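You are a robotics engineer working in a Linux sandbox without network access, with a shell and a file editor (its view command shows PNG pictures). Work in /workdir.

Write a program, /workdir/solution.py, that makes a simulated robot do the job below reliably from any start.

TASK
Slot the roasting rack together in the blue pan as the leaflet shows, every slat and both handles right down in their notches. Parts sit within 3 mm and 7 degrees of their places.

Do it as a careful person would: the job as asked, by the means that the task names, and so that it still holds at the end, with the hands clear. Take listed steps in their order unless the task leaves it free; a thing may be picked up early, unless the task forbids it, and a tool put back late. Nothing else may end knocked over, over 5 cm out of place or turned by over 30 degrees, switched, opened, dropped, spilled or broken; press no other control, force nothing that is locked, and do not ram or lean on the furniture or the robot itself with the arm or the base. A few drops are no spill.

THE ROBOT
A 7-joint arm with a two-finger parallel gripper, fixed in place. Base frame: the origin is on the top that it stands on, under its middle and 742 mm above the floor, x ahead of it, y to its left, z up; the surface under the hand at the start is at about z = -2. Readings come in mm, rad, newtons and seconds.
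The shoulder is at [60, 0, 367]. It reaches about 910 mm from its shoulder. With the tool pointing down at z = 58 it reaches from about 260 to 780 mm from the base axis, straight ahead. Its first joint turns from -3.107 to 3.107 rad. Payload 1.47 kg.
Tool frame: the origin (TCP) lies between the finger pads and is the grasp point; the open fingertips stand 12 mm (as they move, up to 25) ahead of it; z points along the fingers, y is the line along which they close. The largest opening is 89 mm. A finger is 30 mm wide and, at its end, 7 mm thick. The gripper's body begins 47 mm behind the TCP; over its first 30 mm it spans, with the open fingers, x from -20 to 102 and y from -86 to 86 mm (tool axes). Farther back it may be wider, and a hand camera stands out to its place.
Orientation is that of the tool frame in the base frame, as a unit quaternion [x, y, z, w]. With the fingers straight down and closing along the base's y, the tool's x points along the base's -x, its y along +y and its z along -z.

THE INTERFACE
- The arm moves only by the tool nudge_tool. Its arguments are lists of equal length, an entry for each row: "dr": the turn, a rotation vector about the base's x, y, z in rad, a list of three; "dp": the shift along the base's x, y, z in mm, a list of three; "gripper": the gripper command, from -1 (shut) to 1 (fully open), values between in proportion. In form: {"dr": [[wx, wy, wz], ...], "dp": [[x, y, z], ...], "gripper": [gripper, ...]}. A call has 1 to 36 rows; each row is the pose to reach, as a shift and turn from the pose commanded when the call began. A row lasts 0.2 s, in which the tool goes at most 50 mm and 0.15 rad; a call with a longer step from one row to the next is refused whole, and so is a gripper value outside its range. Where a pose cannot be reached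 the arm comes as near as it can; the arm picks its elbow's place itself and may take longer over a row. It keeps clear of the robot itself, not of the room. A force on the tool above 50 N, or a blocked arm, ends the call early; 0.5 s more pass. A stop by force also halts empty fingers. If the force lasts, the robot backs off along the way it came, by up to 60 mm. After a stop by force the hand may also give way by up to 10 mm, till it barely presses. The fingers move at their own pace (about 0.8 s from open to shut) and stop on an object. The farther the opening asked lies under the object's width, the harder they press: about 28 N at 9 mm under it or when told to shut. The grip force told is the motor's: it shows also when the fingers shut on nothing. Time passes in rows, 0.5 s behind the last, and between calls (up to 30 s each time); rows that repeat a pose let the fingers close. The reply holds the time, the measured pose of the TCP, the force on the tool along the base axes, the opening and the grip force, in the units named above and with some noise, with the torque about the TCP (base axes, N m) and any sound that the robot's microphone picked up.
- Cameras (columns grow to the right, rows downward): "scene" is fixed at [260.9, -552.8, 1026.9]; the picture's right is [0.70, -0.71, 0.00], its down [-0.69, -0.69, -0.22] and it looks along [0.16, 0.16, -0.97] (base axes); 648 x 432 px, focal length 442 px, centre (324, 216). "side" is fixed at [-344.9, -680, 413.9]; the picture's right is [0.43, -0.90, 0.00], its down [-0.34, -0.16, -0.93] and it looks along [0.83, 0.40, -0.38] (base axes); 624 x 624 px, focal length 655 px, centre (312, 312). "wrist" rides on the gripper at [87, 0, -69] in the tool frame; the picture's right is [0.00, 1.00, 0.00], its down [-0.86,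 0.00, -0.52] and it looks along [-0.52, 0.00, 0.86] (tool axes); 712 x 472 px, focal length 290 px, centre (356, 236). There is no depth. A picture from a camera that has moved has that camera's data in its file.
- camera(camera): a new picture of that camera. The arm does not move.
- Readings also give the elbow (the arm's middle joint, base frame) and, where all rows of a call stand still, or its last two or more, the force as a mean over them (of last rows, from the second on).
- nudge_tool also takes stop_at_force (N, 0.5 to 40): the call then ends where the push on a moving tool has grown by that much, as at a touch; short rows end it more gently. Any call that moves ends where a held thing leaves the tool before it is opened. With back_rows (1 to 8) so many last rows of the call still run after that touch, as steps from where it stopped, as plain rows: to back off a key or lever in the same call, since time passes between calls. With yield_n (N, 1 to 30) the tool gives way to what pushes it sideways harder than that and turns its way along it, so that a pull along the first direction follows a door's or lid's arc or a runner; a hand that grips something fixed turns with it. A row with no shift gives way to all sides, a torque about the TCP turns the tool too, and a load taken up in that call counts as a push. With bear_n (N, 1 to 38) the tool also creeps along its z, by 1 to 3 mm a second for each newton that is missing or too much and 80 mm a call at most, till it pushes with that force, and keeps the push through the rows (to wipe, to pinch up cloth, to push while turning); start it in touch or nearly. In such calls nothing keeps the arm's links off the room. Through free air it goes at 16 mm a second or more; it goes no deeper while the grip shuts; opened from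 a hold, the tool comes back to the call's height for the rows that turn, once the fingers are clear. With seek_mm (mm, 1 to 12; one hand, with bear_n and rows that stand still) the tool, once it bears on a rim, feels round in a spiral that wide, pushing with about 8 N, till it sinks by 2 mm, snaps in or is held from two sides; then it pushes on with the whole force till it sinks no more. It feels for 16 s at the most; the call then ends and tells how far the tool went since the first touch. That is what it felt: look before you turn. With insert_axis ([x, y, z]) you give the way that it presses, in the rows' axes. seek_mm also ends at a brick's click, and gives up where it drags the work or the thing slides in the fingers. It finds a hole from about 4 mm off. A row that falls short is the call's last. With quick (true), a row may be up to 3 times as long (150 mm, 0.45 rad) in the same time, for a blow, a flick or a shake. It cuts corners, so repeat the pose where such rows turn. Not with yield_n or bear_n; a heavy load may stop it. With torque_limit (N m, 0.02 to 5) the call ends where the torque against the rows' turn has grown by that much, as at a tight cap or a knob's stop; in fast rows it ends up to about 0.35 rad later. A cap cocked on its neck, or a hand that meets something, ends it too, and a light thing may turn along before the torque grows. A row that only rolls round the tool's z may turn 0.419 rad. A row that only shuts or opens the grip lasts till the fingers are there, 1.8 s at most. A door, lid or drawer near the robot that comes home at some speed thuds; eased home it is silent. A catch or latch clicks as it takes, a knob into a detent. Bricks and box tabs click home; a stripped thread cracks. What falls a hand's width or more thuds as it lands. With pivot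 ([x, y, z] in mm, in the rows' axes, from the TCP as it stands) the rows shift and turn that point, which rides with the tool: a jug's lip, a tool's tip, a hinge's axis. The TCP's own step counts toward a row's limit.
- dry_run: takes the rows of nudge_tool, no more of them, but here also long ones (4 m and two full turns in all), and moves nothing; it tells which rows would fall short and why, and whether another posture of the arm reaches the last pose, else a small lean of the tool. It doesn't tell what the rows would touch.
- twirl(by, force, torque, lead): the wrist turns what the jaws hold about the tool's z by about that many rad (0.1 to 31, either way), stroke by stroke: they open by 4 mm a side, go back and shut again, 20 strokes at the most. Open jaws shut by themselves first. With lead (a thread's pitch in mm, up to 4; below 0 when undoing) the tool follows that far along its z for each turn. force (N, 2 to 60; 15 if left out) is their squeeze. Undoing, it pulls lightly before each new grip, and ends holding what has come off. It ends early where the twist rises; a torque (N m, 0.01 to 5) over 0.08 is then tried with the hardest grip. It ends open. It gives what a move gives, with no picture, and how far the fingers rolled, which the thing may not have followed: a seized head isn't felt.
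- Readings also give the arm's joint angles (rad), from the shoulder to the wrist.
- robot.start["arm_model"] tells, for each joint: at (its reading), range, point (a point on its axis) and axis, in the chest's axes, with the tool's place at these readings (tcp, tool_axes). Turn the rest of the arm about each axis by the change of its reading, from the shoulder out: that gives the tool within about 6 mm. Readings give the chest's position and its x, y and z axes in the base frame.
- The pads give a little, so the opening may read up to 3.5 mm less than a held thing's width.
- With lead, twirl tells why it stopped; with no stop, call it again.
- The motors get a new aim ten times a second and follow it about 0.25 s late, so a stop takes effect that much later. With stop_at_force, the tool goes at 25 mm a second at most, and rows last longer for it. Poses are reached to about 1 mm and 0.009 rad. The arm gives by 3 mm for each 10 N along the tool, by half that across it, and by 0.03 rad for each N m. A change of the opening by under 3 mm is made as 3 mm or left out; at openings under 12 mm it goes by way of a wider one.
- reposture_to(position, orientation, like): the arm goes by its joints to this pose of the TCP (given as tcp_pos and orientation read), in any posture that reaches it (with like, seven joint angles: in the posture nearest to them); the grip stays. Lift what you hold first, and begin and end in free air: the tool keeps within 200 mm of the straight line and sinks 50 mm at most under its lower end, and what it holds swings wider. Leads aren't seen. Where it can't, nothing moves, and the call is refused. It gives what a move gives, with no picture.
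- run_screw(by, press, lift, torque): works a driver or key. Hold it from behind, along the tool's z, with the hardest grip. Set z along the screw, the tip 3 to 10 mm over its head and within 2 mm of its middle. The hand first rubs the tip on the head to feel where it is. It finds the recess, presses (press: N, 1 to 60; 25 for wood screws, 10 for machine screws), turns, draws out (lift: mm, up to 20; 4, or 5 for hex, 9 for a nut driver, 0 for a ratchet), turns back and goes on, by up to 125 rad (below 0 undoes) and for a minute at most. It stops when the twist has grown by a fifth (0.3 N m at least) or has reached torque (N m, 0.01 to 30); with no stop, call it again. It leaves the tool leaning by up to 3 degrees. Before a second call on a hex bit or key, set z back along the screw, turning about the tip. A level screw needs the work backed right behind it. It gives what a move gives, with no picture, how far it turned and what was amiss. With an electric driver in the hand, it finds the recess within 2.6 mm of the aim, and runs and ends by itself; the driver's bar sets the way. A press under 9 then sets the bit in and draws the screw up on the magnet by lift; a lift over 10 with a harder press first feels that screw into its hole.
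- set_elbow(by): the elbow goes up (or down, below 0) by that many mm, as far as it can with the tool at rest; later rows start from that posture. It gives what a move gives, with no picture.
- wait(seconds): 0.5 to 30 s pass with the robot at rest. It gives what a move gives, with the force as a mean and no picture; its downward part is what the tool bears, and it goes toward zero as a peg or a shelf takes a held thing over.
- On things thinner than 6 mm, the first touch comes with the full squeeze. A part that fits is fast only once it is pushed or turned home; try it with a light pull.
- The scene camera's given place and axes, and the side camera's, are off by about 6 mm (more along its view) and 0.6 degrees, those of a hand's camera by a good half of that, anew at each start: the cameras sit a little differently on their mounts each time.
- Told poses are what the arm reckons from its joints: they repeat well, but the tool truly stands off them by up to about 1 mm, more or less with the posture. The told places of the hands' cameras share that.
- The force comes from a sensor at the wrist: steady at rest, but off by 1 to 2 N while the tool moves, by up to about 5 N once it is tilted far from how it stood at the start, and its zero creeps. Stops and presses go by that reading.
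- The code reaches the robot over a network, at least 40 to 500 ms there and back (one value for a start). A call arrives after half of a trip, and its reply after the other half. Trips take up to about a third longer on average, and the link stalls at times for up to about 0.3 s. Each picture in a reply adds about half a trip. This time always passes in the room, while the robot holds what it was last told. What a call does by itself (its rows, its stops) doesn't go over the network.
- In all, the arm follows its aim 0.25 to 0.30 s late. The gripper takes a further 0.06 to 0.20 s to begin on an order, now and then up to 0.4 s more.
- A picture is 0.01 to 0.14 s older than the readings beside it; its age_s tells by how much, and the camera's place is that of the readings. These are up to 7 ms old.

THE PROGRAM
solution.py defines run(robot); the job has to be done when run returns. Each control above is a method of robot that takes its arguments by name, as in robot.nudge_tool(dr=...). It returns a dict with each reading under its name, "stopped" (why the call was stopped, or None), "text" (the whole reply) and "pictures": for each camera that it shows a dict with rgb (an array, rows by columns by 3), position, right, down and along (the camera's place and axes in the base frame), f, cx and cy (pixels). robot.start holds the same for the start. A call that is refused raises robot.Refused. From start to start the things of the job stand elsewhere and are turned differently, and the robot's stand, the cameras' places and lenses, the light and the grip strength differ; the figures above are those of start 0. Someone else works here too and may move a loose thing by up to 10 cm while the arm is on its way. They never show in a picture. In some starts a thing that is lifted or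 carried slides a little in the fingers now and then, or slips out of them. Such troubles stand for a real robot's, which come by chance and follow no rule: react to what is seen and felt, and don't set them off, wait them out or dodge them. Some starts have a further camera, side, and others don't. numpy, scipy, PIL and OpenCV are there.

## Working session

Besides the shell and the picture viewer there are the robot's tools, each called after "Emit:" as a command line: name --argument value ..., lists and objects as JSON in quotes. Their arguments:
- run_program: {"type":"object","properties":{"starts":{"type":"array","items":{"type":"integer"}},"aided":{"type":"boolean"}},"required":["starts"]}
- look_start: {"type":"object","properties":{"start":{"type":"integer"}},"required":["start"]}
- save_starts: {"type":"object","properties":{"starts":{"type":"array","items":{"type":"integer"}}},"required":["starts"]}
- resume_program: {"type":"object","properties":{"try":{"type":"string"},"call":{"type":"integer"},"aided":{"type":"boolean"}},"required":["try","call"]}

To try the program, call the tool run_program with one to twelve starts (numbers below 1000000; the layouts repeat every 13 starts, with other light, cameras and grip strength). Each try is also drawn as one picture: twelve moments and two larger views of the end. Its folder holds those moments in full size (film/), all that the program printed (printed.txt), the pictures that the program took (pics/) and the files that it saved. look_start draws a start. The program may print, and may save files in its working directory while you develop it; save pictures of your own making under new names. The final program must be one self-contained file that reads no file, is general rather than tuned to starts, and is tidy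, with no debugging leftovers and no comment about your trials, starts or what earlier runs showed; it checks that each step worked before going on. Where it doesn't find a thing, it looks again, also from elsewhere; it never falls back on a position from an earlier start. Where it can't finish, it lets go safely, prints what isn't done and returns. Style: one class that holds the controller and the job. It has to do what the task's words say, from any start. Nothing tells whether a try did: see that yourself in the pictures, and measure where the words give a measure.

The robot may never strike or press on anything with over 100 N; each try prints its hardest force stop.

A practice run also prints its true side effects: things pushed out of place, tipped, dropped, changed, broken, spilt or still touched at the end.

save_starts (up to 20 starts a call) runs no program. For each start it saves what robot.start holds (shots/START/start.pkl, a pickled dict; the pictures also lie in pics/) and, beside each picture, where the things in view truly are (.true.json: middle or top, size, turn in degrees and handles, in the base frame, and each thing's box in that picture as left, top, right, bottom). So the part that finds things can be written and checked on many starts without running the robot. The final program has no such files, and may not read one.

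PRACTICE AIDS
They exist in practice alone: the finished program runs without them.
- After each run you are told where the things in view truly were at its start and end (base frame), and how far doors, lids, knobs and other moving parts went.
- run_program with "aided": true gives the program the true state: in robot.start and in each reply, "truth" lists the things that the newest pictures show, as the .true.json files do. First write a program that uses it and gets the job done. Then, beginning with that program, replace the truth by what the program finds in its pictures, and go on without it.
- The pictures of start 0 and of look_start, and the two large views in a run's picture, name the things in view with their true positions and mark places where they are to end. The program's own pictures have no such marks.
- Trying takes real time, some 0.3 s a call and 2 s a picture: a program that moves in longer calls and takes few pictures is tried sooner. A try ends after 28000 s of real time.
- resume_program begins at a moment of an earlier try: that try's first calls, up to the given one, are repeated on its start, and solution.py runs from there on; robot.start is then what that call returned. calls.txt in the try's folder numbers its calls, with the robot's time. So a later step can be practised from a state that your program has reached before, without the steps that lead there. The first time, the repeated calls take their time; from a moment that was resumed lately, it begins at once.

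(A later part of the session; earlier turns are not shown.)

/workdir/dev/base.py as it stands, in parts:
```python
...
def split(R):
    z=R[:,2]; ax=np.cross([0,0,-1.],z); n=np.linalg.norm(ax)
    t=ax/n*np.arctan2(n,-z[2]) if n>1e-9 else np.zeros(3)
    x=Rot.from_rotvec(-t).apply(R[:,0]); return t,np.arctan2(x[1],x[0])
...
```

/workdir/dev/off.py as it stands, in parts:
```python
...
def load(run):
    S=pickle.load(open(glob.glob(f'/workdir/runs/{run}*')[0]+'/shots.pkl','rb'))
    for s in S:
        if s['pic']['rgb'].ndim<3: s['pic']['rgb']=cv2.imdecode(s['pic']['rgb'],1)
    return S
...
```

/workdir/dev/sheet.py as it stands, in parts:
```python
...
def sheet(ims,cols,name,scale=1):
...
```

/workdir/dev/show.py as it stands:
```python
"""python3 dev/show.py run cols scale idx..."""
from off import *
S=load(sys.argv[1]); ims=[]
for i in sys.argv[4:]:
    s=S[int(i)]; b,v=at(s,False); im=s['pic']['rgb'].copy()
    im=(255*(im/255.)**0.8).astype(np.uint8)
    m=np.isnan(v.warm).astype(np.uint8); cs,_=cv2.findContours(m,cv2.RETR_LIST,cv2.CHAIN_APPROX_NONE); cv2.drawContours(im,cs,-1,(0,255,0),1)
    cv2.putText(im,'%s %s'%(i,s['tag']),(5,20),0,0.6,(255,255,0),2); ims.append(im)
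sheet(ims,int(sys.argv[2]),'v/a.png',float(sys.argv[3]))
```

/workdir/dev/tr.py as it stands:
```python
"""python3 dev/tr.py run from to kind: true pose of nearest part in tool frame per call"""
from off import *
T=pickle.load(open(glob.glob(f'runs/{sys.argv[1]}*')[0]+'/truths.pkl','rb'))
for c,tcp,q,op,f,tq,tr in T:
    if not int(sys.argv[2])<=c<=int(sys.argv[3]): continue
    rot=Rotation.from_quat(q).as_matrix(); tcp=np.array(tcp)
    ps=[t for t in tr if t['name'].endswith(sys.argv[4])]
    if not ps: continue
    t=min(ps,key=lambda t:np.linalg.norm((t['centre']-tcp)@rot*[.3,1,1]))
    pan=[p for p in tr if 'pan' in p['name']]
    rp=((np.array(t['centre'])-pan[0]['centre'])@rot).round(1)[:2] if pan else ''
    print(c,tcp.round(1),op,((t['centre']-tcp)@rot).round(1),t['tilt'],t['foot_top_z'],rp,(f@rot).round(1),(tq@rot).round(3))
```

Emit:
run_program --starts '[6,7,9,10,11,12,13,14,15,17,18,21]' --aided true

```text
start 6: the program ran to its end; ended at 646 s after 353 calls; force stops 0; side effects: none; picture: runs/010_start6/film.png
truly, at the start (base frame, mm): blue roasting pan middle [439.0, 320.0, 10.0], turned 91.0 degrees; notched plate middle [504.0, 675.0, 37.0], turned 173.0 degrees; notched plate middle [510.0, 725.0, 37.0], turned 173.0 degrees; red lifting handle middle [491.0, 576.0, 36.0], turned 173.0 degrees; steel slat middle [424.0, -64.0, 15.0], turned 176.0 degrees; steel slat middle [426.0, -33.0, 15.0], turned 176.0 degrees; steel slat middle [428.0, -2.0, 15.0], turned 176.0 degrees; steel slat middle [430.0, 29.0, 15.0], turned 176.0 degrees; steel slat middle [433.0, 60.0, 15.0], turned 176.0 degrees; steel slat middle [435.0, 91.0, 15.0], turned 176.0 degrees; steel slat middle [437.0, 122.0, 15.0], turned 176.0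 degrees; red lifting handle middle [497.0, 626.0, 36.0], turned 173.0 degrees; rack leaflet middle [137.0, 403.0, 124.0], turned 94.0 degrees; slat board middle [430.0, 29.0, 2.0], turned 86.0 degrees
truly, at the end (base frame, mm): blue roasting pan middle [444.0, 316.0, 10.0], turned 92.0 degrees; notched plate middle [441.0, 411.0, 29.0], turned -178.0 degrees; notched plate middle [448.0, 221.0, 29.0], turned -178.0 degrees; red lifting handle middle [348.0, 312.0, 74.0], turned -88.0 degrees; steel slat middle [516.0, 319.0, 47.0], turned -88.0 degrees; steel slat middle [373.0, 313.0, 47.0], turned -88.0 degrees; steel slat middle [492.0, 318.0, 42.0], turned -88.0 degrees; steel slat middle [397.0, 314.0, 42.0], turned -88.0 degrees; steel slat middle [469.0, 317.0, 36.0], turned -88.0 degrees; steel slat middle [421.0, 315.0, 36.0], turned -88.0 degrees; steel slat middle [445.0, 317.0, 31.0], turned -88.0 degrees; red lifting handle middle [540.0, 320.0, 74.0], turned -88.0 degrees; slat board middle [429.0, 29.0, 2.0], turned 86.0 degrees
The rack is slotted together.
calls 353 clock 646.2 cpu 12 |

start 7: the program ran to its end; ended at 604 s after 352 calls; force stops 0; side effects: none; picture: runs/010_start7/film.png
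truly, at the start (base frame, mm): blue roasting pan middle [488.0, -10.0, 16.0], turned 140.0 degrees; notched plate middle [267.0, 271.0, 43.0], turned -113.0 degrees; notched plate middle [221.0, 290.0, 43.0], turned -113.0 degrees; red lifting handle middle [359.0, 231.0, 42.0], turned -113.0 degrees; steel slat middle [797.0, -228.0, 21.0], turned -132.0 degrees; steel slat middle [774.0, -207.0, 21.0], turned -132.0 degrees; steel slat middle [751.0, -187.0, 21.0], turned -132.0 degrees; steel slat middle [728.0, -166.0, 21.0], turned -132.0 degrees; steel slat middle [705.0, -145.0, 21.0], turned -132.0 degrees; steel slat middle [682.0, -125.0, 21.0], turned -132.0 degrees; steel slat middle [659.0, -104.0, 21.0], turned -132.0 degrees; red lifting handle middle [313.0, 251.0, 42.0], turned -113.0 degrees; rack leaflet middle [328.0, -236.0, 130.0], turned 139.0 degrees; slat board middle [728.0, -166.0, 8.0], turned 138.0 degrees
truly, at the end (base frame, mm): blue roasting pan middle [488.0, -10.0, 16.0], turned 141.0 degrees; notched plate middle [414.0, 51.0, 35.0], turned -129.0 degrees; notched plate middle [561.0, -70.0, 35.0], turned -129.0 degrees; red lifting handle middle [427.0, -84.0, 80.0], turned 141.0 degrees; steel slat middle [533.0, 47.0, 53.0], turned 141.0 degrees; steel slat middle [442.0, -65.0, 53.0], turned 141.0 degrees; steel slat middle [518.0, 28.0, 48.0], turned 141.0 degrees; steel slat middle [457.0, -46.0, 48.0], turned 141.0 degrees; steel slat middle [503.0, 9.0, 42.0], turned 141.0 degrees; steel slat middle [472.0, -28.0, 42.0], turned 141.0 degrees; steel slat middle [488.0, -9.0, 37.0], turned 141.0 degrees; red lifting handle middle [548.0, 65.0, 80.0], turned 141.0 degrees; plate board middle [292.0, 258.0, 10.0],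 turned 157.0 degrees; blue napkin middle [37.0, 434.0, 17.0], its own corners [[92.0, 337.0, -2.0], [-29.0, 372.0, -1.0], [36.0, 554.0, -1.0], [40.0, 453.0, 42.0]], 24% lying open
The rack is slotted together.
calls 352 clock 604.3 cpu 12 | !! wiggle 3.00 9.50 -0.20

start 9: the program ran to its end; ended at 173 s after 105 calls; force stops 0; side effects: none; picture: runs/010_start9/film.png
truly, at the start (base frame, mm): blue roasting pan middle [217.0, 526.0, 18.0], turned 91.0 degrees; notched plate middle [235.0, 871.0, 45.0], turned 171.0 degrees; notched plate middle [243.0, 920.0, 45.0], turned 171.0 degrees; red lifting handle middle [219.0, 772.0, 45.0], turned 171.0 degrees; steel slat middle [288.0, 133.0, 23.0], turned -169.0 degrees; steel slat middle [282.0, 163.0, 23.0], turned -169.0 degrees; steel slat middle [276.0, 194.0, 23.0], turned -169.0 degrees; steel slat middle [270.0, 224.0, 23.0], turned -169.0 degrees; steel slat middle [264.0, 255.0, 23.0], turned -169.0 degrees; steel slat middle [258.0, 285.0, 23.0], turned -169.0 degrees; steel slat middle [252.0, 315.0, 23.0], turned -169.0 degrees; red lifting handle middle [227.0, 821.0, 45.0], turned 171.0 degrees; slat board middle [270.0, 224.0, 10.0], turned 101.0 degrees; rack leaflet middle [-76.0, 490.0, 133.0], turned 91.0 degrees
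truly, at the end (base frame, mm): blue roasting pan middle [269.0, 326.0, 18.0], turned 93.0 degrees; notched plate middle [189.0, 608.0, 33.0], turned 171.0 degrees; notched plate middle [202.0, 686.0, 45.0], turned 171.0 degrees; red lifting handle middle [179.0, 536.0, 45.0], turned 171.0 degrees; steel slat middle [323.0, -49.0, 23.0], turned -169.0 degrees; steel slat middle [318.0, -18.0, 23.0], turned -169.0 degrees; steel slat middle [312.0, 13.0, 23.0], turned -169.0 degrees; steel slat middle [306.0, 43.0, 23.0], turned -169.0 degrees; steel slat middle [300.0, 74.0, 23.0], turned -169.0 degrees; steel slat middle [294.0, 104.0, 23.0], turned -169.0 degrees; steel slat middle [287.0, 134.0, 23.0], turned -169.0 degrees; red lifting handle middle [186.0, 585.0, 45.0], turned 171.0 degrees; plate board middle [191.0, 612.0, 12.0], turned 81.0 degrees; rack leaflet middle [-76.0, 490.0, 133.0], turned 91.0 degrees
Not done: a part slipped out of the fingers. Still to go in: plate, plate, slat, slat, slat, slat, slat, slat, slat, handle, handle.
calls 105 clock 173.4 cpu 10 | !! SLIP plate 95 stopped in row 4: the held thing left the tool; the commanded pose is now the measured one [237.60 540.20 144.10]

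start 10: the program ran to its end; ended at 617 s after 395 calls; force stops 0; side effects: none; picture: runs/010_start10/film.png
truly, at the start (base frame, mm): blue roasting pan middle [598.0, 47.0, 18.0], turned 135.0 degrees; notched plate middle [796.0, 293.0, 45.0], turned 143.0 degrees; notched plate middle [826.0, 333.0, 45.0], turned 143.0 degrees; red lifting handle middle [735.0, 213.0, 44.0], turned 143.0 degrees; steel slat middle [287.0, -218.0, 23.0], turned 136.0 degrees; steel slat middle [308.0, -196.0, 23.0], turned 136.0 degrees; steel slat middle [330.0, -173.0, 23.0], turned 136.0 degrees; steel slat middle [351.0, -151.0, 23.0], turned 136.0 degrees; steel slat middle [372.0, -128.0, 23.0], turned 136.0 degrees; steel slat middle [394.0, -106.0, 23.0], turned 136.0 degrees; steel slat middle [415.0, -83.0, 23.0], turned 136.0 degrees; red lifting handle middle [765.0, 253.0, 44.0], turned 143.0 degrees; rack leaflet middle [357.0, 310.0, 132.0], turned 35.0 degrees; slat board middle [351.0, -151.0, 10.0], turned 46.0 degrees
truly, at the end (base frame, mm): blue roasting pan middle [527.0, -25.0, 18.0], turned 135.0 degrees; notched plate middle [459.0, 41.0, 37.0], turned -134.0 degrees; notched plate middle [595.0, -91.0, 37.0], turned -135.0 degrees; red lifting handle middle [460.0, -94.0, 82.0], turned 136.0 degrees; steel slat middle [577.0, 26.0, 55.0], turned 136.0 degrees; steel slat middle [476.0, -76.0, 55.0], turned 136.0 degrees; steel slat middle [560.0, 9.0, 50.0], turned 136.0 degrees; steel slat middle [493.0, -59.0, 50.0], turned 136.0 degrees; steel slat middle [544.0, -8.0, 44.0], turned 136.0 degrees; steel slat middle [510.0, -42.0, 44.0], turned 136.0 degrees; steel slat middle [410.0, -97.0, 1.0], turned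 135.0 degrees; red lifting handle middle [594.0, 43.0, 82.0], turned 136.0 degrees; slat board middle [320.0, -189.0, 10.0], turned 45.0 degrees
The rack is slotted together.
calls 395 clock 616.8 cpu 13 | !! wiggle 3.00 5.50 5.40; !! SLIP slat 114 stopped in row 4: the held thing left the tool; the commanded pose is now the measured one [457.60 -108.50 128.40]; !! wiggle 3.00 2.91 2.71

start 11: the program ran to its end; ended at 548 s after 335 calls; force stops 0; side effects: none; picture: runs/010_start11/film.png
truly, at the start (base frame, mm): blue roasting pan middle [450.0, -365.0, 8.0], turned 5.0 degrees; notched plate middle [751.0, -271.0, 35.0], turned 92.0 degrees; notched plate middle [801.0, -270.0, 35.0], turned 92.0 degrees; red lifting handle middle [651.0, -274.0, 35.0], turned 92.0 degrees; steel slat middle [31.0, -337.0, 13.0], turned 91.0 degrees; steel slat middle [62.0, -336.0, 13.0], turned 91.0 degrees; steel slat middle [93.0, -335.0, 13.0], turned 91.0 degrees; steel slat middle [124.0, -334.0, 13.0], turned 91.0 degrees; steel slat middle [155.0, -334.0, 13.0], turned 91.0 degrees; steel slat middle [186.0, -333.0, 13.0], turned 91.0 degrees; steel slat middle [217.0, -332.0, 13.0], turned 91.0 degrees; red lifting handle middle [701.0, -273.0, 35.0], turned 92.0 degrees; slat board middle [124.0, -334.0, 0.0], turned 1.0 degrees
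truly, at the end (base frame, mm): blue roasting pan middle [449.0, -369.0, 8.0], turned 5.0 degrees; notched plate middle [544.0, -361.0, 27.0], turned 95.0 degrees; notched plate middle [355.0, -377.0, 27.0], turned 95.0 degrees; red lifting handle middle [442.0, -273.0, 73.0], turned -175.0 degrees; steel slat middle [455.0, -441.0, 46.0], turned -175.0 degrees; steel slat middle [444.0, -297.0, 46.0], turned -175.0 degrees; steel slat middle [453.0, -417.0, 40.0], turned -175.0 degrees; steel slat middle [445.0, -322.0, 40.0], turned -175.0 degrees; steel slat middle [452.0, -393.0, 35.0], turned -175.0 degrees; steel slat middle [448.0, -345.0, 35.0], turned -175.0 degrees; steel slat middle [450.0, -369.0, 29.0], turned -175.0 degrees; red lifting handle middle [457.0, -467.0, 73.0], turned -175.0 degrees; slat board middle [124.0, -336.0, 0.0], turned 2.0 degrees
The rack is slotted together.
calls 335 clock 548.2 cpu 13 |

start 12: the program ran to its end; ended at 622 s after 401 calls; force stops 0; side effects: none; picture: runs/010_start12/film.png
truly, at the start (base frame, mm): blue roasting pan middle [525.0, -250.0, 17.0], turned -69.0 degrees; notched plate middle [832.0, -204.0, 44.0], turned 98.0 degrees; notched plate middle [881.0, -196.0, 44.0], turned 98.0 degrees; red lifting handle middle [733.0, -218.0, 43.0], turned 98.0 degrees; steel slat middle [117.0, -293.0, 22.0], turned 97.0 degrees; steel slat middle [148.0, -290.0, 22.0], turned 97.0 degrees; steel slat middle [179.0, -286.0, 22.0], turned 97.0 degrees; steel slat middle [209.0, -282.0, 22.0], turned 97.0 degrees; steel slat middle [240.0, -279.0, 22.0], turned 97.0 degrees; steel slat middle [271.0, -275.0, 22.0], turned 97.0 degrees; steel slat middle [302.0, -272.0, 22.0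], turned 97.0 degrees; red lifting handle middle [782.0, -211.0, 43.0], turned 98.0 degrees; slat board middle [209.0, -282.0, 9.0], turned 7.0 degrees
truly, at the end (base frame, mm): blue roasting pan middle [521.0, -252.0, 17.0], turned -69.0 degrees; notched plate middle [488.0, -163.0, 36.0], turned -159.0 degrees; notched plate middle [555.0, -341.0, 36.0], turned -159.0 degrees; red lifting handle middle [434.0, -284.0, 81.0], turned 111.0 degrees; steel slat middle [589.0, -227.0, 54.0], turned 111.0 degrees; steel slat middle [454.0, -277.0, 54.0], turned 111.0 degrees; steel slat middle [566.0, -234.0, 49.0], turned 111.0 degrees; steel slat middle [477.0, -268.0, 49.0], turned 111.0 degrees; steel slat middle [544.0, -243.0, 43.0], turned 111.0 degrees; steel slat middle [499.0, -260.0, 43.0], turned 110.0 degrees; steel slat middle [522.0, -252.0, 38.0], turned 111.0 degrees; red lifting handle middle [609.0, -219.0, 81.0], turned 111.0 degrees; slat board middle [211.0, -284.0, 9.0], turned 6.0 degrees
The rack is slotted together.
calls 401 clock 622.0 cpu 15 | !! high -3.02

start 13: the program ran to its end; ended at 733 s after 407 calls; force stops 0; side effects: none; picture: runs/010_start13/film.png
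truly, at the start (base frame, mm): blue roasting pan middle [456.0, -351.0, 10.0], turned -10.0 degrees; notched plate middle [771.0, -346.0, 37.0], turned 87.0 degrees; notched plate middle [821.0, -348.0, 37.0], turned 87.0 degrees; red lifting handle middle [672.0, -341.0, 37.0], turned 87.0 degrees; steel slat middle [43.0, -311.0, 15.0], turned 93.0 degrees; steel slat middle [74.0, -309.0, 15.0], turned 93.0 degrees; steel slat middle [105.0, -307.0, 15.0], turned 93.0 degrees; steel slat middle [136.0, -306.0, 15.0], turned 93.0 degrees; steel slat middle [167.0, -304.0, 15.0], turned 93.0 degrees; steel slat middle [198.0, -303.0, 15.0], turned 93.0 degrees; steel slat middle [229.0, -301.0, 15.0], turned 93.0 degrees; red lifting handle middle [722.0, -343.0, 37.0], turned 87.0 degrees; slat board middle [136.0, -306.0, 2.0], turned 3.0 degrees
truly, at the end (base frame, mm): blue roasting pan middle [452.0, -356.0, 10.0], turned -9.0 degrees; notched plate middle [359.0, -341.0, 29.0], turned 81.0 degrees; notched plate middle [546.0, -372.0, 29.0], turned 81.0 degrees; red lifting handle middle [436.0, -451.0, 75.0], turned 171.0 degrees; steel slat middle [464.0, -286.0, 48.0], turned 171.0 degrees; steel slat middle [441.0, -428.0, 48.0], turned 171.0 degrees; steel slat middle [460.0, -310.0, 42.0], turned 170.0 degrees; steel slat middle [445.0, -405.0, 42.0], turned 171.0 degrees; steel slat middle [456.0, -334.0, 37.0], turned 171.0 degrees; steel slat middle [449.0, -381.0, 37.0], turned 171.0 degrees; steel slat middle [149.0, -291.0, 21.0], turned 92.0 degrees; red lifting handle middle [468.0, -262.0, 75.0], turned 171.0 degrees; slat board middle [58.0, -293.0, 2.0], turned 3.0 degrees
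The rack is slotted together.
calls 407 clock 733.0 cpu 17 | !! wiggle 3.00 9.20 8.80; !! wiggle 5.00 8.80 8.60; !! SLIP slat 139 stopped in row 4: the held thing left the tool; the commanded pose is now the measured one [195.90 -304.40 122.20]; !! wiggle 3.00 13.97 13.87; !! wiggle 5.00 13.87 13.77; !! wiggle 3.00 2.31 2.21; !! high -2.52

start 14: the program ran to its end; ended at 560 s after 345 calls; force stops 0; side effects: none; picture: runs/010_start14/film.png
truly, at the start (base frame, mm): blue roasting pan middle [279.0, -357.0, 11.0], turned 95.0 degrees; notched plate middle [345.0, -6.0, 38.0], turned 171.0 degrees; notched plate middle [353.0, 43.0, 38.0], turned 171.0 degrees; red lifting handle middle [329.0, -105.0, 37.0], turned 171.0 degrees; steel slat middle [283.0, -745.0, 16.0], turned 178.0 degrees; steel slat middle [284.0, -714.0, 16.0], turned 178.0 degrees; steel slat middle [285.0, -683.0, 16.0], turned 178.0 degrees; steel slat middle [287.0, -652.0, 16.0], turned 178.0 degrees; steel slat middle [288.0, -621.0, 16.0], turned 178.0 degrees; steel slat middle [289.0, -590.0, 16.0], turned 178.0 degrees; steel slat middle [291.0, -560.0, 16.0], turned 178.0 degrees; red lifting handle middle [337.0, -55.0, 37.0], turned 171.0 degrees; plate board middle [341.0, -31.0, 5.0], turned 81.0 degrees; rack leaflet middle [11.0, -369.0, 126.0], turned 86.0 degrees
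truly, at the end (base frame, mm): blue roasting pan middle [283.0, -350.0, 11.0], turned 95.0 degrees; notched plate middle [275.0, -256.0, 30.0], turned -175.0 degrees; notched plate middle [291.0, -445.0, 30.0], turned -175.0 degrees; red lifting handle middle [187.0, -358.0, 76.0], turned 95.0 degrees; steel slat middle [355.0, -345.0, 48.0], turned 95.0 degrees; steel slat middle [211.0, -356.0, 48.0], turned 95.0 degrees; steel slat middle [331.0, -347.0, 43.0], turned 95.0 degrees; steel slat middle [270.0, -655.0, 16.0], turned 178.0 degrees; steel slat middle [307.0, -349.0, 37.0], turned 95.0 degrees; steel slat middle [259.0, -352.0, 37.0], turned 95.0 degrees; steel slat middle [284.0, -351.0, 32.0], turned 95.0 degrees; red lifting handle middle [379.0, -343.0, 76.0], turned 95.0 degrees; plate board middle [343.0, -32.0, 5.0], turned 81.0 degrees; blue napkin middle [311.0, 263.0, 12.0], its own corners [[270.0, 159.0, -7.0], [221.0, 274.0, -6.0], [402.0, 339.0, -5.0], [327.0, 272.0, 37.0]], 24% lying open
The rack is slotted together.
calls 345 clock 560.2 cpu 12 | !! wiggle 3.00 5.20 4.30; !! wiggle 3.00 4.90 4.60; !! wiggle 3.00 4.27 3.87; !! SLIP slat 180 stopped in row 3: the held thing left the tool; the commanded pose is now the measured one [249.80 -542.30 123.40]; !! wiggle 3.00 2.81 2.41

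start 15: the program ran to its end; ended at 542 s after 335 calls; force stops 0; side effects: none; picture: runs/010_start15/film.png
truly, at the start (base frame, mm): blue roasting pan middle [463.0, -396.0, 10.0], turned -14.0 degrees; notched plate middle [795.0, -407.0, 37.0], turned 89.0 degrees; notched plate middle [845.0, -408.0, 37.0], turned 89.0 degrees; red lifting handle middle [695.0, -405.0, 36.0], turned 89.0 degrees; steel slat middle [57.0, -338.0, 15.0], turned 85.0 degrees; steel slat middle [88.0, -341.0, 15.0], turned 85.0 degrees; steel slat middle [119.0, -344.0, 15.0], turned 85.0 degrees; steel slat middle [150.0, -346.0, 15.0], turned 85.0 degrees; steel slat middle [180.0, -349.0, 15.0], turned 85.0 degrees; steel slat middle [211.0, -352.0, 15.0], turned 85.0 degrees; steel slat middle [242.0, -355.0, 15.0], turned 85.0 degrees; red lifting handle middle [745.0, -406.0, 36.0], turned 89.0 degrees; slat board middle [150.0, -346.0, 2.0], turned -5.0 degrees
truly, at the end (base frame, mm): blue roasting pan middle [461.0, -400.0, 10.0], turned -14.0 degrees; notched plate middle [369.0, -377.0, 29.0], turned 76.0 degrees; notched plate middle [553.0, -423.0, 29.0], turned 76.0 degrees; red lifting handle middle [437.0, -493.0, 74.0], turned 166.0 degrees; steel slat middle [49.0, -335.0, 15.0], turned 85.0 degrees; steel slat middle [443.0, -470.0, 47.0], turned 166.0 degrees; steel slat middle [472.0, -354.0, 42.0], turned 166.0 degrees; steel slat middle [449.0, -447.0, 42.0], turned 166.0 degrees; steel slat middle [467.0, -377.0, 36.0], turned 166.0 degrees; steel slat middle [455.0, -424.0, 36.0], turned 166.0 degrees; steel slat middle [460.0, -400.0, 31.0], turned 166.0 degrees; red lifting handle middle [484.0, -307.0, 74.0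], turned 166.0 degrees; slat board middle [142.0, -348.0, 2.0], turned -5.0 degrees; rack leaflet middle [436.0, -48.0, 124.0], turned 3.0 degrees
The rack is slotted together.
calls 335 clock 541.9 cpu 13 | !! wiggle 3.00 2.00 1.70; !! SLIP slat 237 stopped in row 5: the held thing left the tool; the commanded pose is now the measured one [-78.60 -291.80 58.40]

start 17: the program ran to its end; ended at 579 s after 357 calls; force stops 0; side effects: none; picture: runs/010_start17/film.png
truly, at the start (base frame, mm): blue roasting pan middle [431.0, -364.0, 15.0], turned 168.0 degrees; notched plate middle [760.0, -383.0, 42.0], turned 92.0 degrees; notched plate middle [810.0, -382.0, 42.0], turned 92.0 degrees; red lifting handle middle [660.0, -386.0, 41.0], turned 92.0 degrees; steel slat middle [20.0, -368.0, 20.0], turned 90.0 degrees; steel slat middle [51.0, -368.0, 20.0], turned 90.0 degrees; steel slat middle [82.0, -368.0, 20.0], turned 90.0 degrees; steel slat middle [113.0, -368.0, 20.0], turned 90.0 degrees; steel slat middle [144.0, -368.0, 20.0], turned 90.0 degrees; steel slat middle [175.0, -367.0, 20.0], turned 90.0 degrees; steel slat middle [206.0, -367.0, 20.0], turned 90.0 degrees; red lifting handle middle [710.0, -384.0, 41.0], turned 92.0 degrees; slat board middle [113.0, -368.0, 7.0], turned 0.0 degrees; rack leaflet middle [466.0, -95.0, 129.0], turned 0.0 degrees
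truly, at the end (base frame, mm): blue roasting pan middle [427.0, -373.0, 15.0], turned 169.0 degrees; notched plate middle [333.0, -356.0, 34.0], turned 79.0 degrees; notched plate middle [520.0, -390.0, 34.0], turned 79.0 degrees; red lifting handle middle [409.0, -467.0, 79.0], turned 169.0 degrees; steel slat middle [440.0, -303.0, 52.0], turned 169.0 degrees; steel slat middle [413.0, -443.0, 52.0], turned 169.0 degrees; steel slat middle [78.0, -370.0, 20.0], turned 92.0 degrees; steel slat middle [417.0, -420.0, 47.0], turned 169.0 degrees; steel slat middle [431.0, -349.0, 41.0], turned 169.0 degrees; steel slat middle [422.0, -397.0, 41.0], turned 169.0 degrees; steel slat middle [427.0, -373.0, 36.0], turned 169.0 degrees; red lifting handle middle [445.0, -278.0, 79.0], turned 170.0 degrees; slat board middle [110.0, -369.0, 7.0], turned 2.0 degrees
The rack is slotted together.
calls 357 clock 578.9 cpu 12 | !! wiggle 3.00 2.04 1.44; !! SLIP slat 210 stopped in row 5: the held thing left the tool; the commanded pose is now the measured one [-22.60 -335.40 63.10]; !! wiggle 3.00 3.28 2.48

start 18: the program ran to its end; ended at 675 s after 420 calls; force stops 0; side effects: none; picture: runs/010_start18/film.png
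truly, at the start (base frame, mm): blue roasting pan middle [486.0, -314.0, 8.0], turned -75.0 degrees; notched plate middle [794.0, -286.0, 35.0], turned 93.0 degrees; notched plate middle [843.0, -283.0, 35.0], turned 93.0 degrees; red lifting handle middle [694.0, -290.0, 35.0], turned 93.0 degrees; steel slat middle [66.0, -286.0, 13.0], turned 92.0 degrees; steel slat middle [97.0, -285.0, 13.0], turned 92.0 degrees; steel slat middle [128.0, -284.0, 13.0], turned 92.0 degrees; steel slat middle [159.0, -282.0, 13.0], turned 92.0 degrees; steel slat middle [190.0, -281.0, 13.0], turned 92.0 degrees; steel slat middle [221.0, -280.0, 13.0], turned 92.0 degrees; steel slat middle [252.0, -278.0, 13.0], turned 92.0 degrees; red lifting handle middle [744.0, -288.0, 35.0], turned 93.0 degrees; slat board middle [159.0, -282.0, 0.0], turned 2.0 degrees; rack leaflet middle [510.0, -12.0, 123.0], turned 4.0 degrees
truly, at the end (base frame, mm): blue roasting pan middle [381.0, -323.0, 8.0], turned -74.0 degrees; notched plate middle [355.0, -232.0, 27.0], turned -164.0 degrees; notched plate middle [408.0, -414.0, 27.0], turned -164.0 degrees; red lifting handle middle [289.0, -350.0, 73.0], turned 107.0 degrees; steel slat middle [450.0, -303.0, 46.0], turned 106.0 degrees; steel slat middle [312.0, -343.0, 46.0], turned 107.0 degrees; steel slat middle [427.0, -310.0, 40.0], turned 106.0 degrees; steel slat middle [335.0, -337.0, 40.0], turned 107.0 degrees; steel slat middle [404.0, -317.0, 35.0], turned 107.0 degrees; steel slat middle [358.0, -330.0, 35.0], turned 106.0 degrees; steel slat middle [382.0, -324.0, 29.0], turned 107.0 degrees; red lifting handle middle [583.0, -259.0, 13.0], turned 94.0 degrees; plate board middle [637.0, -256.0, 2.0], turned 4.0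 degrees; slat board middle [95.0, -289.0, 0.0], turned 4.0 degrees; rack leaflet middle [510.0, -12.0, 123.0], turned 4.0 degrees
The rack is slotted together.
calls 420 clock 674.9 cpu 13 | !! wiggle 3.00 9.50 -0.30; !! wiggle 3.00 3.20 3.10; !! wiggle 3.00 2.11 1.91; !! SLIP handle 292 stopped in row 4: the held thing left the tool; the commanded pose is now the measured one [550.50 -295.50 187.40]

start 21: the program ran to its end; ended at 671 s after 354 calls; force stops 0; side effects: none; picture: runs/010_start21/film.png
truly, at the start (base frame, mm): blue roasting pan middle [207.0, -387.0, 9.0], turned 85.0 degrees; notched plate middle [319.0, -70.0, 36.0], turned 174.0 degrees; notched plate middle [324.0, -20.0, 36.0], turned 174.0 degrees; red lifting handle middle [309.0, -169.0, 35.0], turned 174.0 degrees; steel slat middle [194.0, -773.0, 14.0], turned 173.0 degrees; steel slat middle [197.0, -742.0, 14.0], turned 173.0 degrees; steel slat middle [201.0, -711.0, 14.0], turned 173.0 degrees; steel slat middle [205.0, -681.0, 14.0], turned 173.0 degrees; steel slat middle [209.0, -650.0, 14.0], turned 173.0 degrees; steel slat middle [213.0, -619.0, 14.0], turned 173.0 degrees; steel slat middle [216.0, -588.0, 14.0], turned 173.0 degrees; red lifting handle middle [314.0, -120.0, 35.0], turned 174.0 degrees; rack leaflet middle [-62.0, -356.0, 123.0], turned 77.0 degrees
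truly, at the end (base frame, mm): blue roasting pan middle [210.0, -385.0, 9.0], turned 85.0 degrees; notched plate middle [217.0, -290.0, 28.0], turned 175.0 degrees; notched plate middle [202.0, -479.0, 28.0], turned 175.0 degrees; red lifting handle middle [114.0, -376.0, 73.0], turned 85.0 degrees; steel slat middle [281.0, -390.0, 46.0], turned 85.0 degrees; steel slat middle [138.0, -378.0, 46.0], turned 85.0 degrees; steel slat middle [258.0, -389.0, 41.0], turned 85.0 degrees; steel slat middle [162.0, -380.0, 41.0], turned 85.0 degrees; steel slat middle [234.0, -387.0, 35.0], turned 85.0 degrees; steel slat middle [186.0, -382.0, 35.0], turned 85.0 degrees; steel slat middle [209.0, -385.0, 30.0], turned 85.0 degrees; red lifting handle middle [307.0, -393.0, 73.0], turned 85.0 degrees; plate board middle [315.0, -94.0, 3.0], turned 84.0 degrees; blue napkin middle [301.0, 230.0, 10.0], its own corners [[252.0, 129.0, -9.0], [212.0, 248.0, -8.0], [398.0, 299.0, -8.0], [318.0, 237.0, 35.0]], 24% lying open
The rack is slotted together.
calls 354 clock 670.6 cpu 12 |
```

```bash
cd /workdir
cp sol.py dev/sol_v3.py; for s in 10 18; do echo == $s; awk '/=== REARRANGE/{n++} n>=2' runs/010_start$s/log.txt | tail -42 | grep -v LOOK | cut -c1-170; done
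```

```text
== 10
 324  507.4 rim [517.61 -32.10 2.37 -0.92] [34 55] 92 0.14
 324  507.4 slide pan [517.61 -32.10 61.90] [599.01 45.66 61.90] [[0.00 -0.00 0.00] 0.70] 3.00
 328  513.2 hold 0.00 [-0.40 -0.20 -0.20]
 332  517.3 find pan [514.61 -31.10 2.40] 0.91
 332  517.3 rim [517.63 -32.06 2.37 -0.84] [34 53] 91 0.10
 332  517.3 slide pan [517.63 -32.06 61.90] [599.01 45.66 61.90] [[0.00 -0.00 0.00] 0.70] 3.00
 336  523.2 hold 0.00 [0.00 -0.50 -0.50]
 340  527.6 find pan [513.63 -30.06 2.40] 0.93
 340  527.6 rim [517.56 -32.23 2.37 -1.00] [34 53] 92 0.11
 340  527.6 slide pan [517.56 -32.23 61.90] [599.01 45.66 61.90] [[0.00 -0.00 0.00] 0.70] 3.00
 344  533.5 hold 0.00 [-0.40 -0.30 0.00]
 348  537.6 find pan [514.56 -31.23 2.40] 0.93
 348  537.6 rim [517.40 -31.80 2.37 -1.01] [34 53] 93 0.09
 350  540.1 find slat board [283.45 -223.30 2.39] 0.91
 350  540.1 slide slat board [348.45 -241.62 37.90] [386.53 -201.65 37.90] [[0.00 -0.00 0.00] 1.63] 14.00
 354  548.5 hold 14.10 [-1.40 1.10 -0.30]
 356  552.4 slid 14.10 [-9.10 -9.80 -0.50] [-0.20 0.17 0.09] [-1.33 -3.55 -0.90]
 357  554.0 relaxed [0.10 0.30 -0.30] [-1.73 -5.05 -0.30]
 361  561.2 find slat board [316.53 -193.33 2.38] 0.92
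 361  561.2 slide slat board [294.50 -129.49 37.90] [301.85 -120.66 37.90] [[0.00 -0.00 0.00] 1.83] 14.00
 365  569.5 hold 14.10 [-1.20 1.20 -0.20]
 367  571.8 slid 14.10 [-6.50 -4.70 -0.40] [-0.01 0.13 -0.19] [0.25 -0.34 -1.30]
 368  572.6 relaxed [-1.00 -0.10 -0.40] [-0.15 -1.44 -0.90]
 372  579.0 find slat board [320.01 -190.45 2.38] 0.95
 372  579.0 slide slat board [297.85 -126.66 37.90] [302.61 -120.76 37.90] [[0.00 -0.00 0.00] 1.84] 14.00
 376  587.3 hold 14.10 [-0.20 0.20 0.00]
 378  589.4 slid 14.10 [-10.20 -8.60 -0.30] [-0.13 0.16 -0.25] [-1.61 -2.34 -0.80]
 379  591.0 relaxed [-1.40 -0.20 -0.20] [-2.31 -3.14 -0.70]
 383  598.3 find slat board [319.85 -190.53 2.38] 0.94
 383  598.3 slide slat board [297.61 -126.76 37.90] [302.40 -120.84 37.90] [[0.00 -0.00 0.00] 1.84] 14.00
 387  606.5 hold 14.10 [0.10 -0.80 -0.30]
 389  608.6 slid 14.10 [-8.90 -9.40 1.20] [-0.14 0.19 -0.23] [-1.30 -2.06 -0.50]
 390  609.4 relaxed [-0.50 -1.20 0.30] [-1.50 -2.26 -0.50]
 394  615.8 find slat board [319.71 -189.59 2.37] 0.95
== 18
 355  590.8 hold 14.10 [-0.20 1.70 -0.10]
 357  592.7 slid 14.10 [-11.40 0.90 0.00] [0.08 0.34 -0.03] [-1.69 -0.52 -0.10]
 358  593.6 relaxed [0.70 0.40 -0.10] [-1.99 -0.22 -0.20]
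 362  600.1 find slat board [94.49 -289.02 1.66] 0.96
 362  600.1 slide slat board [120.06 -226.52 29.40] [123.99 -225.97 29.40] [[0.00 -0.00 0.00] 1.74] 14.00
 366  608.5 hold 14.10 [-0.20 0.20 -0.50]
 368  610.5 slid 14.10 [-13.00 3.00 3.30] [0.05 0.20 -0.17] [-2.29 -0.23 0.00]
 369  611.3 relaxed [-0.50 0.30 -0.30] [-2.49 -0.23 0.00]
 373  618.0 find slat board [96.35 -288.45 1.66] 0.96
 375  620.5 find pan [363.53 -320.35 1.86] 0.97
 375  620.5 rim [364.72 -322.61 1.86 -10.39] [43 49] 97 0.10
 375  620.5 slide pan [364.72 -322.61 53.40] [384.06 -321.03 53.40] [[0.00 -0.00 0.00] 0.47] 3.00
 379  626.7 hold 2.90 [-0.20 0.10 0.00]
 381  629.2 slid 2.90 [-10.30 -1.40 4.10] [-0.01 0.21 0.03] [-1.56 -1.27 0.30]
 382  630.1 relaxed [0.00 0.20 -0.50] [-2.36 -1.17 0.40]
 386  634.4 find pan [378.06 -318.03 1.86] 0.97
 386  634.4 rim [380.47 -322.15 1.87 -10.03] [35 54] 92 0.09
 386  634.4 slide pan [380.47 -322.15 53.40] [384.33 -321.81 53.40] [[0.00 -0.00 0.00] 0.49] 3.00
 390  640.8 hold 3.20 [1.00 0.30 -0.10]
 392  642.7 slid 3.20 [-12.20 2.20 6.00] [-0.15 0.15 -0.18] [-1.73 -0.09 0.60]
 393  643.6 relaxed [-1.20 0.20 -0.10] [-2.43 -0.39 0.30]
 397  647.7 find pan [378.33 -318.81 1.86] 0.97
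 397  647.7 rim [380.45 -322.36 1.87 -10.33] [35 55] 93 0.08
 397  647.7 slide pan [380.45 -322.36 53.40] [384.31 -322.01 53.40] [[0.00 -0.00 0.00] 0.49] 3.00
 401  653.9 hold 3.20 [2.10 1.00 -0.10]
 403  655.8 slid 3.20 [-10.80 2.70 5.40] [-0.03 0.20 -0.15] [-1.61 0.01 -0.10]
 404  656.7 relaxed [-0.80 0.30 0.40] [-2.41 -0.29 -0.10]
 408  660.7 find pan [378.31 -317.01 1.87] 0.97
 408  660.7 rim [380.58 -322.12 1.87 -10.36] [34 55] 92 0.10
 408  660.7 slide pan [380.58 -322.12 53.40] [384.43 -321.78 53.40] [[0.00 -0.00 0.00] 0.49] 3.00
 412  666.9 hold 2.90 [0.90 0.00 -0.40]
 414  668.9 slid 3.20 [-11.30 0.50 5.10] [-0.05 0.18 -0.13] [-1.93 -0.72 0.70]
 415  669.8 relaxed [-0.20 0.20 -0.20] [-2.73 -1.02 1.00]
 419  673.8 find pan [378.43 -317.78 1.87] 0.99
 419  673.8 rim [380.38 -322.08 1.87 -10.34] [34 53] 92 0.11
```

```bash
cd /workdir && grep -h -E "pressed" runs/010_*/log.txt | awk '{printf "%s ",$4}'; echo; grep -h upright runs/010_*/log.txt | awk '{printf "%s ",$4}'; echo; grep -B14 -A22 "high -3.02" runs/010_start12/log.txt | cut -c1-150; grep -B14 -A3 "high -2.52" runs/010_start13/log.txt | cut -c1-150
```

```text
0.10 0.20 -0.33 -0.63 -0.16 -0.66 -0.59 -0.59 0.08 0.18 -0.50 -0.50 -0.70 -0.33 -0.43 -0.66 -0.16 -0.29 0.01 0.38 -1.72 0.10 -0.10 -0.60 -0.43 -0.33 -0.46 -0.26 -0.49 0.21 0.58 -3.02 0.58 0.30 -0.20 -0.63 -0.63 -0.36 -0.66 -0.19 -0.49 0.28 -2.52 0.28 -0.60 -0.10 -1.00 -0.83 -0.63 -0.66 -1.09 -0.59 0.28 0.28 -0.70 -0.30 -0.60 -0.53 -0.63 -0.36 -0.56 -0.19 0.38 0.28 -0.30 -0.60 -0.70 -0.53 -0.53 -0.46 -0.39 -0.49 0.28 0.18 -0.40 -0.40 -0.80 -0.63 -0.43 -0.76 -1.86 -1.69 -1.89 -1.32 0.00 -0.60 -0.90 -0.93 -0.23 -0.16 -0.66 -0.19 -0.69 0.18 0.28 -0.40 -0.50 -0.40 -0.33 -0.63 -0.36 -0.26 -0.39 -0.29 0.28 0.08 -0.20 -0.10 -0.90 -0.63 -0.93 -0.16 -0.56 -0.29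 -0.79 0.18 0.38 
47 -0.60 51 0.80 44 -0.40 48 -9.35 50 -0.60 56 None 51 -0.20 57 -0.40 47 -0.20 51 0.00 47 0.40 51 0.00 48 0.20 52 0.10 44 None 45 1.19 49 9.55 45 -0.60 49 -0.40 44 0.80 48 -0.40 
 321  491.0 find plate board [667.81 -168.93 4.85] 0.92
 321  491.0 trace 0.25 0.10 0.06 1.00 0.00 0.01
 321  491.0 lean 0.20
 324  496.6 grip 13.60 [0.30 -0.70 0.00] [0.28 -0.20 -0.40]
 325  496.6 TRUE in hand [-0.70 -0.13 25.70 0.00] 13.60
 327  500.5 LOOK 52 line_up wrist
 327  500.5 rim [408.38 -270.83 1.93 -0.75] [33 14] 47 0.08
 332  509.6 first gap 0.18
 334  511.4 strain [-0.60 0.74 -3.40] [-0.06 0.03 0.03]
 334  511.4 bias [0.70 0.43] [-0.25 0.04 0.01]
 335  511.4 LOOK 53 insert wrist
 335  511.4 rim [407.73 -269.00 1.93 -2.30] [6 18] 24 0.08
 335  511.4 bias [0.70 0.43] [-0.25 0.04 0.01]
 339  518.4 pressed -3.02
 340  519.4 !! high -3.02
 343  524.4 grip 13.30 [0.10 -0.70 0.50] [0.45 0.10 -0.40]
 344  524.4 TRUE in hand [-0.53 -0.19 21.50 0.00] 13.30
 346  527.4 LOOK 54 line_up wrist
 346  527.4 rim [408.36 -270.71 1.93 -0.75] [32 14] 46 0.11
 350  535.0 first gap -3.32
 352  536.9 strain [-0.06 -0.13 -3.10] [-0.05 0.29 0.00]
 352  536.9 bias [0.44 0.42] [-0.09 0.07 0.21]
 353  536.9 LOOK 55 insert wrist
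 353  536.9 rim [407.93 -270.33 1.93 -1.22] [5 17] 22 0.05
 353  536.9 bias [0.44 0.42] [-0.09 0.07 0.21]
 358  544.2 pressed 0.58
 361  546.5 LOOK 56 stands_upright wrist
 361  546.5 rim [408.46 -271.07 1.93 -1.41] [33 18] 52 0.09
 361  546.5 upright None
 361  546.5 TRUE seat [0.22 0.20 0.08] 0 pan [-0.46 0.07]
 361  546.5 === REARRANGE
 363  548.7 LOOK 57 inspect wrist
 363  548.7 find plate board [667.81 -167.93 4.86] 0.93
 363  548.7 slide plate board [584.80 -119.62 36.70] [724.02 -152.54 36.70] [[0.00 -0.00 0.00] -0.37] 14.00
 367  557.1 hold 13.90 [0.00 0.30 -0.30]
 369  564.6 slid 13.90 [-0.60 -0.50 -0.10] [0.13 0.09 -0.06] [3.98 -1.46 -0.10]
 370  566.2 relaxed [0.00 -1.00 -0.50] [2.78 -1.06 -0.10]
 310  555.4 trace -1.25 0.30 -0.52 1.00 0.00 0.20
 310  555.4 lean 0.60
 313  561.3 grip 13.60 [-0.10 0.40 0.00] [-0.10 -0.13 0.20]
 314  561.3 TRUE in hand [-0.47 -0.62 25.40 1.00] 13.60
 316  566.7 LOOK 53 line_up wrist
 316  566.7 rim [338.44 -364.98 2.99 -7.11] [35 15] 50 0.07
 321  576.4 first gap 0.58
 323  578.6 strain [0.55 1.64 -4.10] [-0.17 0.04 -0.03]
 325  580.7 strain [-0.49 0.78 -4.90] [-0.09 0.07 -0.01]
 325  580.7 bias [0.47 -0.55] [-0.01 -0.11 -0.05]
 326  580.7 LOOK 54 insert wrist
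 326  580.7 rim [332.74 -364.13 2.99 -7.49] [1 15] 16 0.04
 326  580.7 bias [0.47 -0.55] [-0.01 -0.11 -0.05]
 332  591.7 pressed -2.52
 333  592.9 !! high -2.52
 336  598.4 grip 13.30 [0.10 0.60 -0.20] [0.28 -0.52 0.10]
 337  598.4 TRUE in hand [-0.40 -0.30 22.70 1.00] 13.30
 339  601.7 LOOK 55 line_up wrist
```

```bash
cd /workdir && cat > dev/fin.py <<'E'
"""python3 dev/fin.py run-prefix: tilts at the end from aided truths"""
from off import *
for d in sorted(glob.glob('runs/%s*'%sys.argv[1])):
    T=pickle.load(open(d+'/truths.pkl','rb'))
    if T: print(d,[(t['name'].split()[-1][0],t['tilt']) for t in T[-1][-1] if t['name'].split()[-1] in('slat','plate','handle')],[l.split()[3] for l in open(d+'/log.txt') if ' upright' in l])
E
python3 dev/fin.py 010; grep -l "upright None" runs/010*/log.txt; grep -h -B2 "upright None" runs/010*/log.txt | grep LOOK; rm -f v/*; python3 dev/show.py 010_start12 2 1 52 53 56 51
```

```text
runs/010_start10 [('p', 0), ('p', 0), ('h', 0), ('s', 0), ('s', 0), ('s', 0), ('s', 0), ('s', 0), ('s', 0), ('s', 90), ('h', 0)] ['-0.60', '0.80']
runs/010_start11 [('p', 0), ('p', 0), ('h', 0), ('s', 0), ('s', 0), ('s', 0), ('s', 0), ('s', 0), ('s', 0), ('s', 0), ('h', 7)] ['-0.40', '-9.35']
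runs/010_start12 [('p', 0), ('p', 0), ('h', 7), ('s', 0), ('s', 0), ('s', 0), ('s', 0), ('s', 0), ('s', 0), ('s', 0), ('h', 7)] ['-0.60', 'None']
runs/010_start13 [('p', 0), ('p', 0), ('h', 0), ('s', 0), ('s', 0), ('s', 0), ('s', 0), ('s', 0), ('s', 0), ('s', 3), ('h', 0)] ['-0.20', '-0.40']
runs/010_start14 [('p', 0), ('p', 0), ('h', 0), ('s', 0), ('s', 0), ('s', 0), ('s', 0), ('s', 0), ('s', 0), ('s', 0), ('h', 0)] ['-0.20', '0.00']
runs/010_start15 [('p', 0), ('p', 0), ('h', 0), ('s', 0), ('s', 0), ('s', 0), ('s', 0), ('s', 0), ('s', 0), ('s', 0), ('h', 0)] ['0.40', '0.00']
runs/010_start17 [('p', 0), ('p', 0), ('h', 0), ('s', 0), ('s', 0), ('s', 0), ('s', 0), ('s', 0), ('s', 0), ('s', 0), ('h', 0)] ['0.20', '0.10']
runs/010_start18 [('p', 0), ('p', 0), ('h', 0), ('s', 0), ('s', 0), ('s', 0), ('s', 0), ('s', 0), ('s', 0), ('s', 0), ('h', 98)] ['None']
runs/010_start21 [('p', 0), ('p', 0), ('h', 0), ('s', 0), ('s', 0), ('s', 0), ('s', 0), ('s', 0), ('s', 0), ('s', 0), ('h', 7)] ['1.19', '9.55']
runs/010_start6 [('p', 0), ('p', 0), ('h', 0), ('s', 0), ('s', 0), ('s', 0), ('s', 0), ('s', 0), ('s', 0), ('s', 0), ('h', 0)] ['-0.60', '-0.40']
runs/010_start7 [('p', 0), ('p', 0), ('h', 0), ('s', 0), ('s', 0), ('s', 0), ('s', 0), ('s', 0), ('s', 0), ('s', 0), ('h', 0)] ['0.80', '-0.40']
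runs/010_start9 [('p', 75), ('p', 0), ('h', 4), ('s', 0), ('s', 0), ('s', 0), ('s', 0), ('s', 0), ('s', 0), ('s', 0), ('h', 5)] []
runs/010_start12/log.txt
runs/010_start18/log.txt
 361  546.5 LOOK 56 stands_upright wrist
 285  465.7 LOOK 44 stands_upright wrist
```

View /workdir/v/a.png

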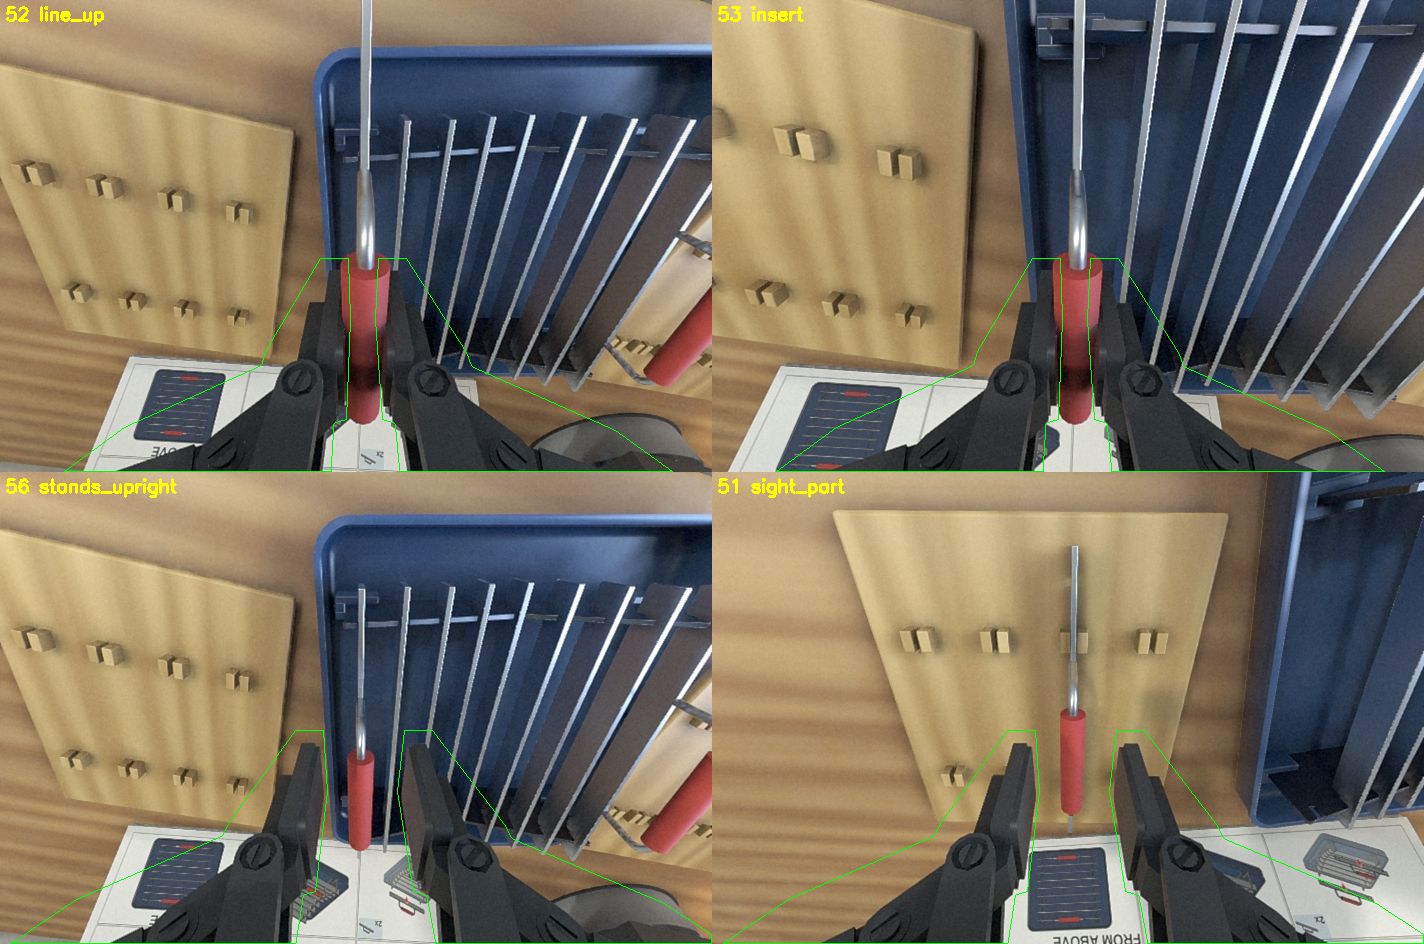

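```bash
cd /workdir && cat > dev/t.py <<'E'
from off import *
ims=[]
for run in ['010_start9','010_start10','010_start13','010_start18']:
    S=load(run)
    ii=[i for i,s in enumerate(S) if s['tag']=='fit_part']
    print(run,ii)
    for i in (ii[1],ii[3]): ims.append((255*(S[i]['pic']['rgb']/255.)**0.8).astype(np.uint8))
sheet(ims,2,'v/a.png',1.0)
E
rm -f v/*; python3 dev/t.py; python3 dev/tr.py 010_start9 93 96 plate;  python3 dev/tr.py 010_start10 112 115 slat; python3 dev/tr.py 010_start13 137 140 slat; python3 dev/tr.py 010_start18 290 293 handle; for s in 9:95 10:114 13:139 14:180 18:292; do grep -E -B1 "^ *${s#*:}\b" runs/010_start${s%:*}/calls.txt | cut -c1-200; done
```

```text
010_start9 [19, 20, 21, 22, 23]
010_start10 [21, 22, 23, 24, 25]
010_start13 [25, 26, 27, 28, 29]
010_start18 [46, 47, 48, 49, 50]
93 [192.4 637.   56.4] 2.9 [ 0.6 -0.1 11.4] 0 [12.0, 78.0] [-121.7 -296.1] [-0.1 -0.2 -0.2] [-0.043  0.047  0.03 ]
94 [193.  636.5  80.7] 2.9 [ 1.1  0.3 11.7] 0 [36.0, 102.0] [-120.6 -295.2] [-0.  -0.1  2.8] [-0.023 -0.017  0.   ]
95 [237.6 540.2 144.1] 0.0 [-51.  -66.  111.1] 75 [23.0, 43.0] [ -90.1 -278.9] [-0.6 -0.3  0.2] [-0.047  0.072  0.   ]
112 [ 348.5 -155.8   41.1] 2.9 [-1.5 -1.  18.1] 0 [12.0, 34.0] [-40.2 205.9] [ 0.1  1.  -0.3] [ 0.025 -0.119  0.08 ]
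113 [ 347.5 -155.6   65.7] 2.9 [-1.4 -0.8 18.7] 0 [36.0, 58.0] [-41.  206.5] [0.2 0.5 1. ] [ 0.064 -0.005  0.01 ]
114 [ 457.6 -108.5  128.4] 0.0 [-46.2  69.9 126.8] 92 [0.0, 3.0] [-40.7 168.2] [-0.   0.4  0.2] [0.07  0.018 0.02 ]
137 [ 152.1 -288.4   34.2] 2.8 [-0.4  0.  19.2] 0 [4.0, 26.0] [-86.7 182.7] [-0.7  0.4 -0.5] [-0.012 -0.151 -0.04 ]
138 [ 151.7 -288.3   58.6] 2.8 [-0.3 -0.4 18.6] 0 [29.0, 51.0] [-86.4 182.9] [-0.4 -0.1  1.4] [-0.012  0.039 -0.01 ]
139 [ 195.9 -304.4  122.2] 0.0 [-27.9  38.8 101.2] 3 [4.0, 37.0] [-132.1  154.1] [-0.5 -0.5  0.2] [-0.064  0.062 -0.02 ]
290 [ 611.6 -257.    61.3] 13.4 [ 0.  -0.5 26.3] 0 [2.0, 67.0] [ -46.5 -252.3] [0.3 0.4 0.6] [ 0.034 -0.048  0.05 ]
291 [ 611.2 -257.7   86.6] 13.4 [ 0.4 -0.8 26.6] 0 [27.0, 93.0] [ -44.8 -252.4] [0.2 0.  2. ] [ 0.002 -0.02   0.   ]
292 [ 550.5 -295.5  187.4] 0.0 [-30.3 -37.1 174.5] 98 [1.0, 24.0] [ -23.6 -226. ] [0.2 0.  0.6] [ 0.005 -0.03  -0.01 ]
94 159.4 s nudge_tool
95 160.7 s nudge_tool
113 194.6 s nudge_tool
114 196.0 s nudge_tool
138 255.7 s nudge_tool
139 257.5 s nudge_tool
179 299.9 s nudge_tool
180 301.1 s nudge_tool
291 476.3 s nudge_tool
292 477.9 s nudge_tool
```

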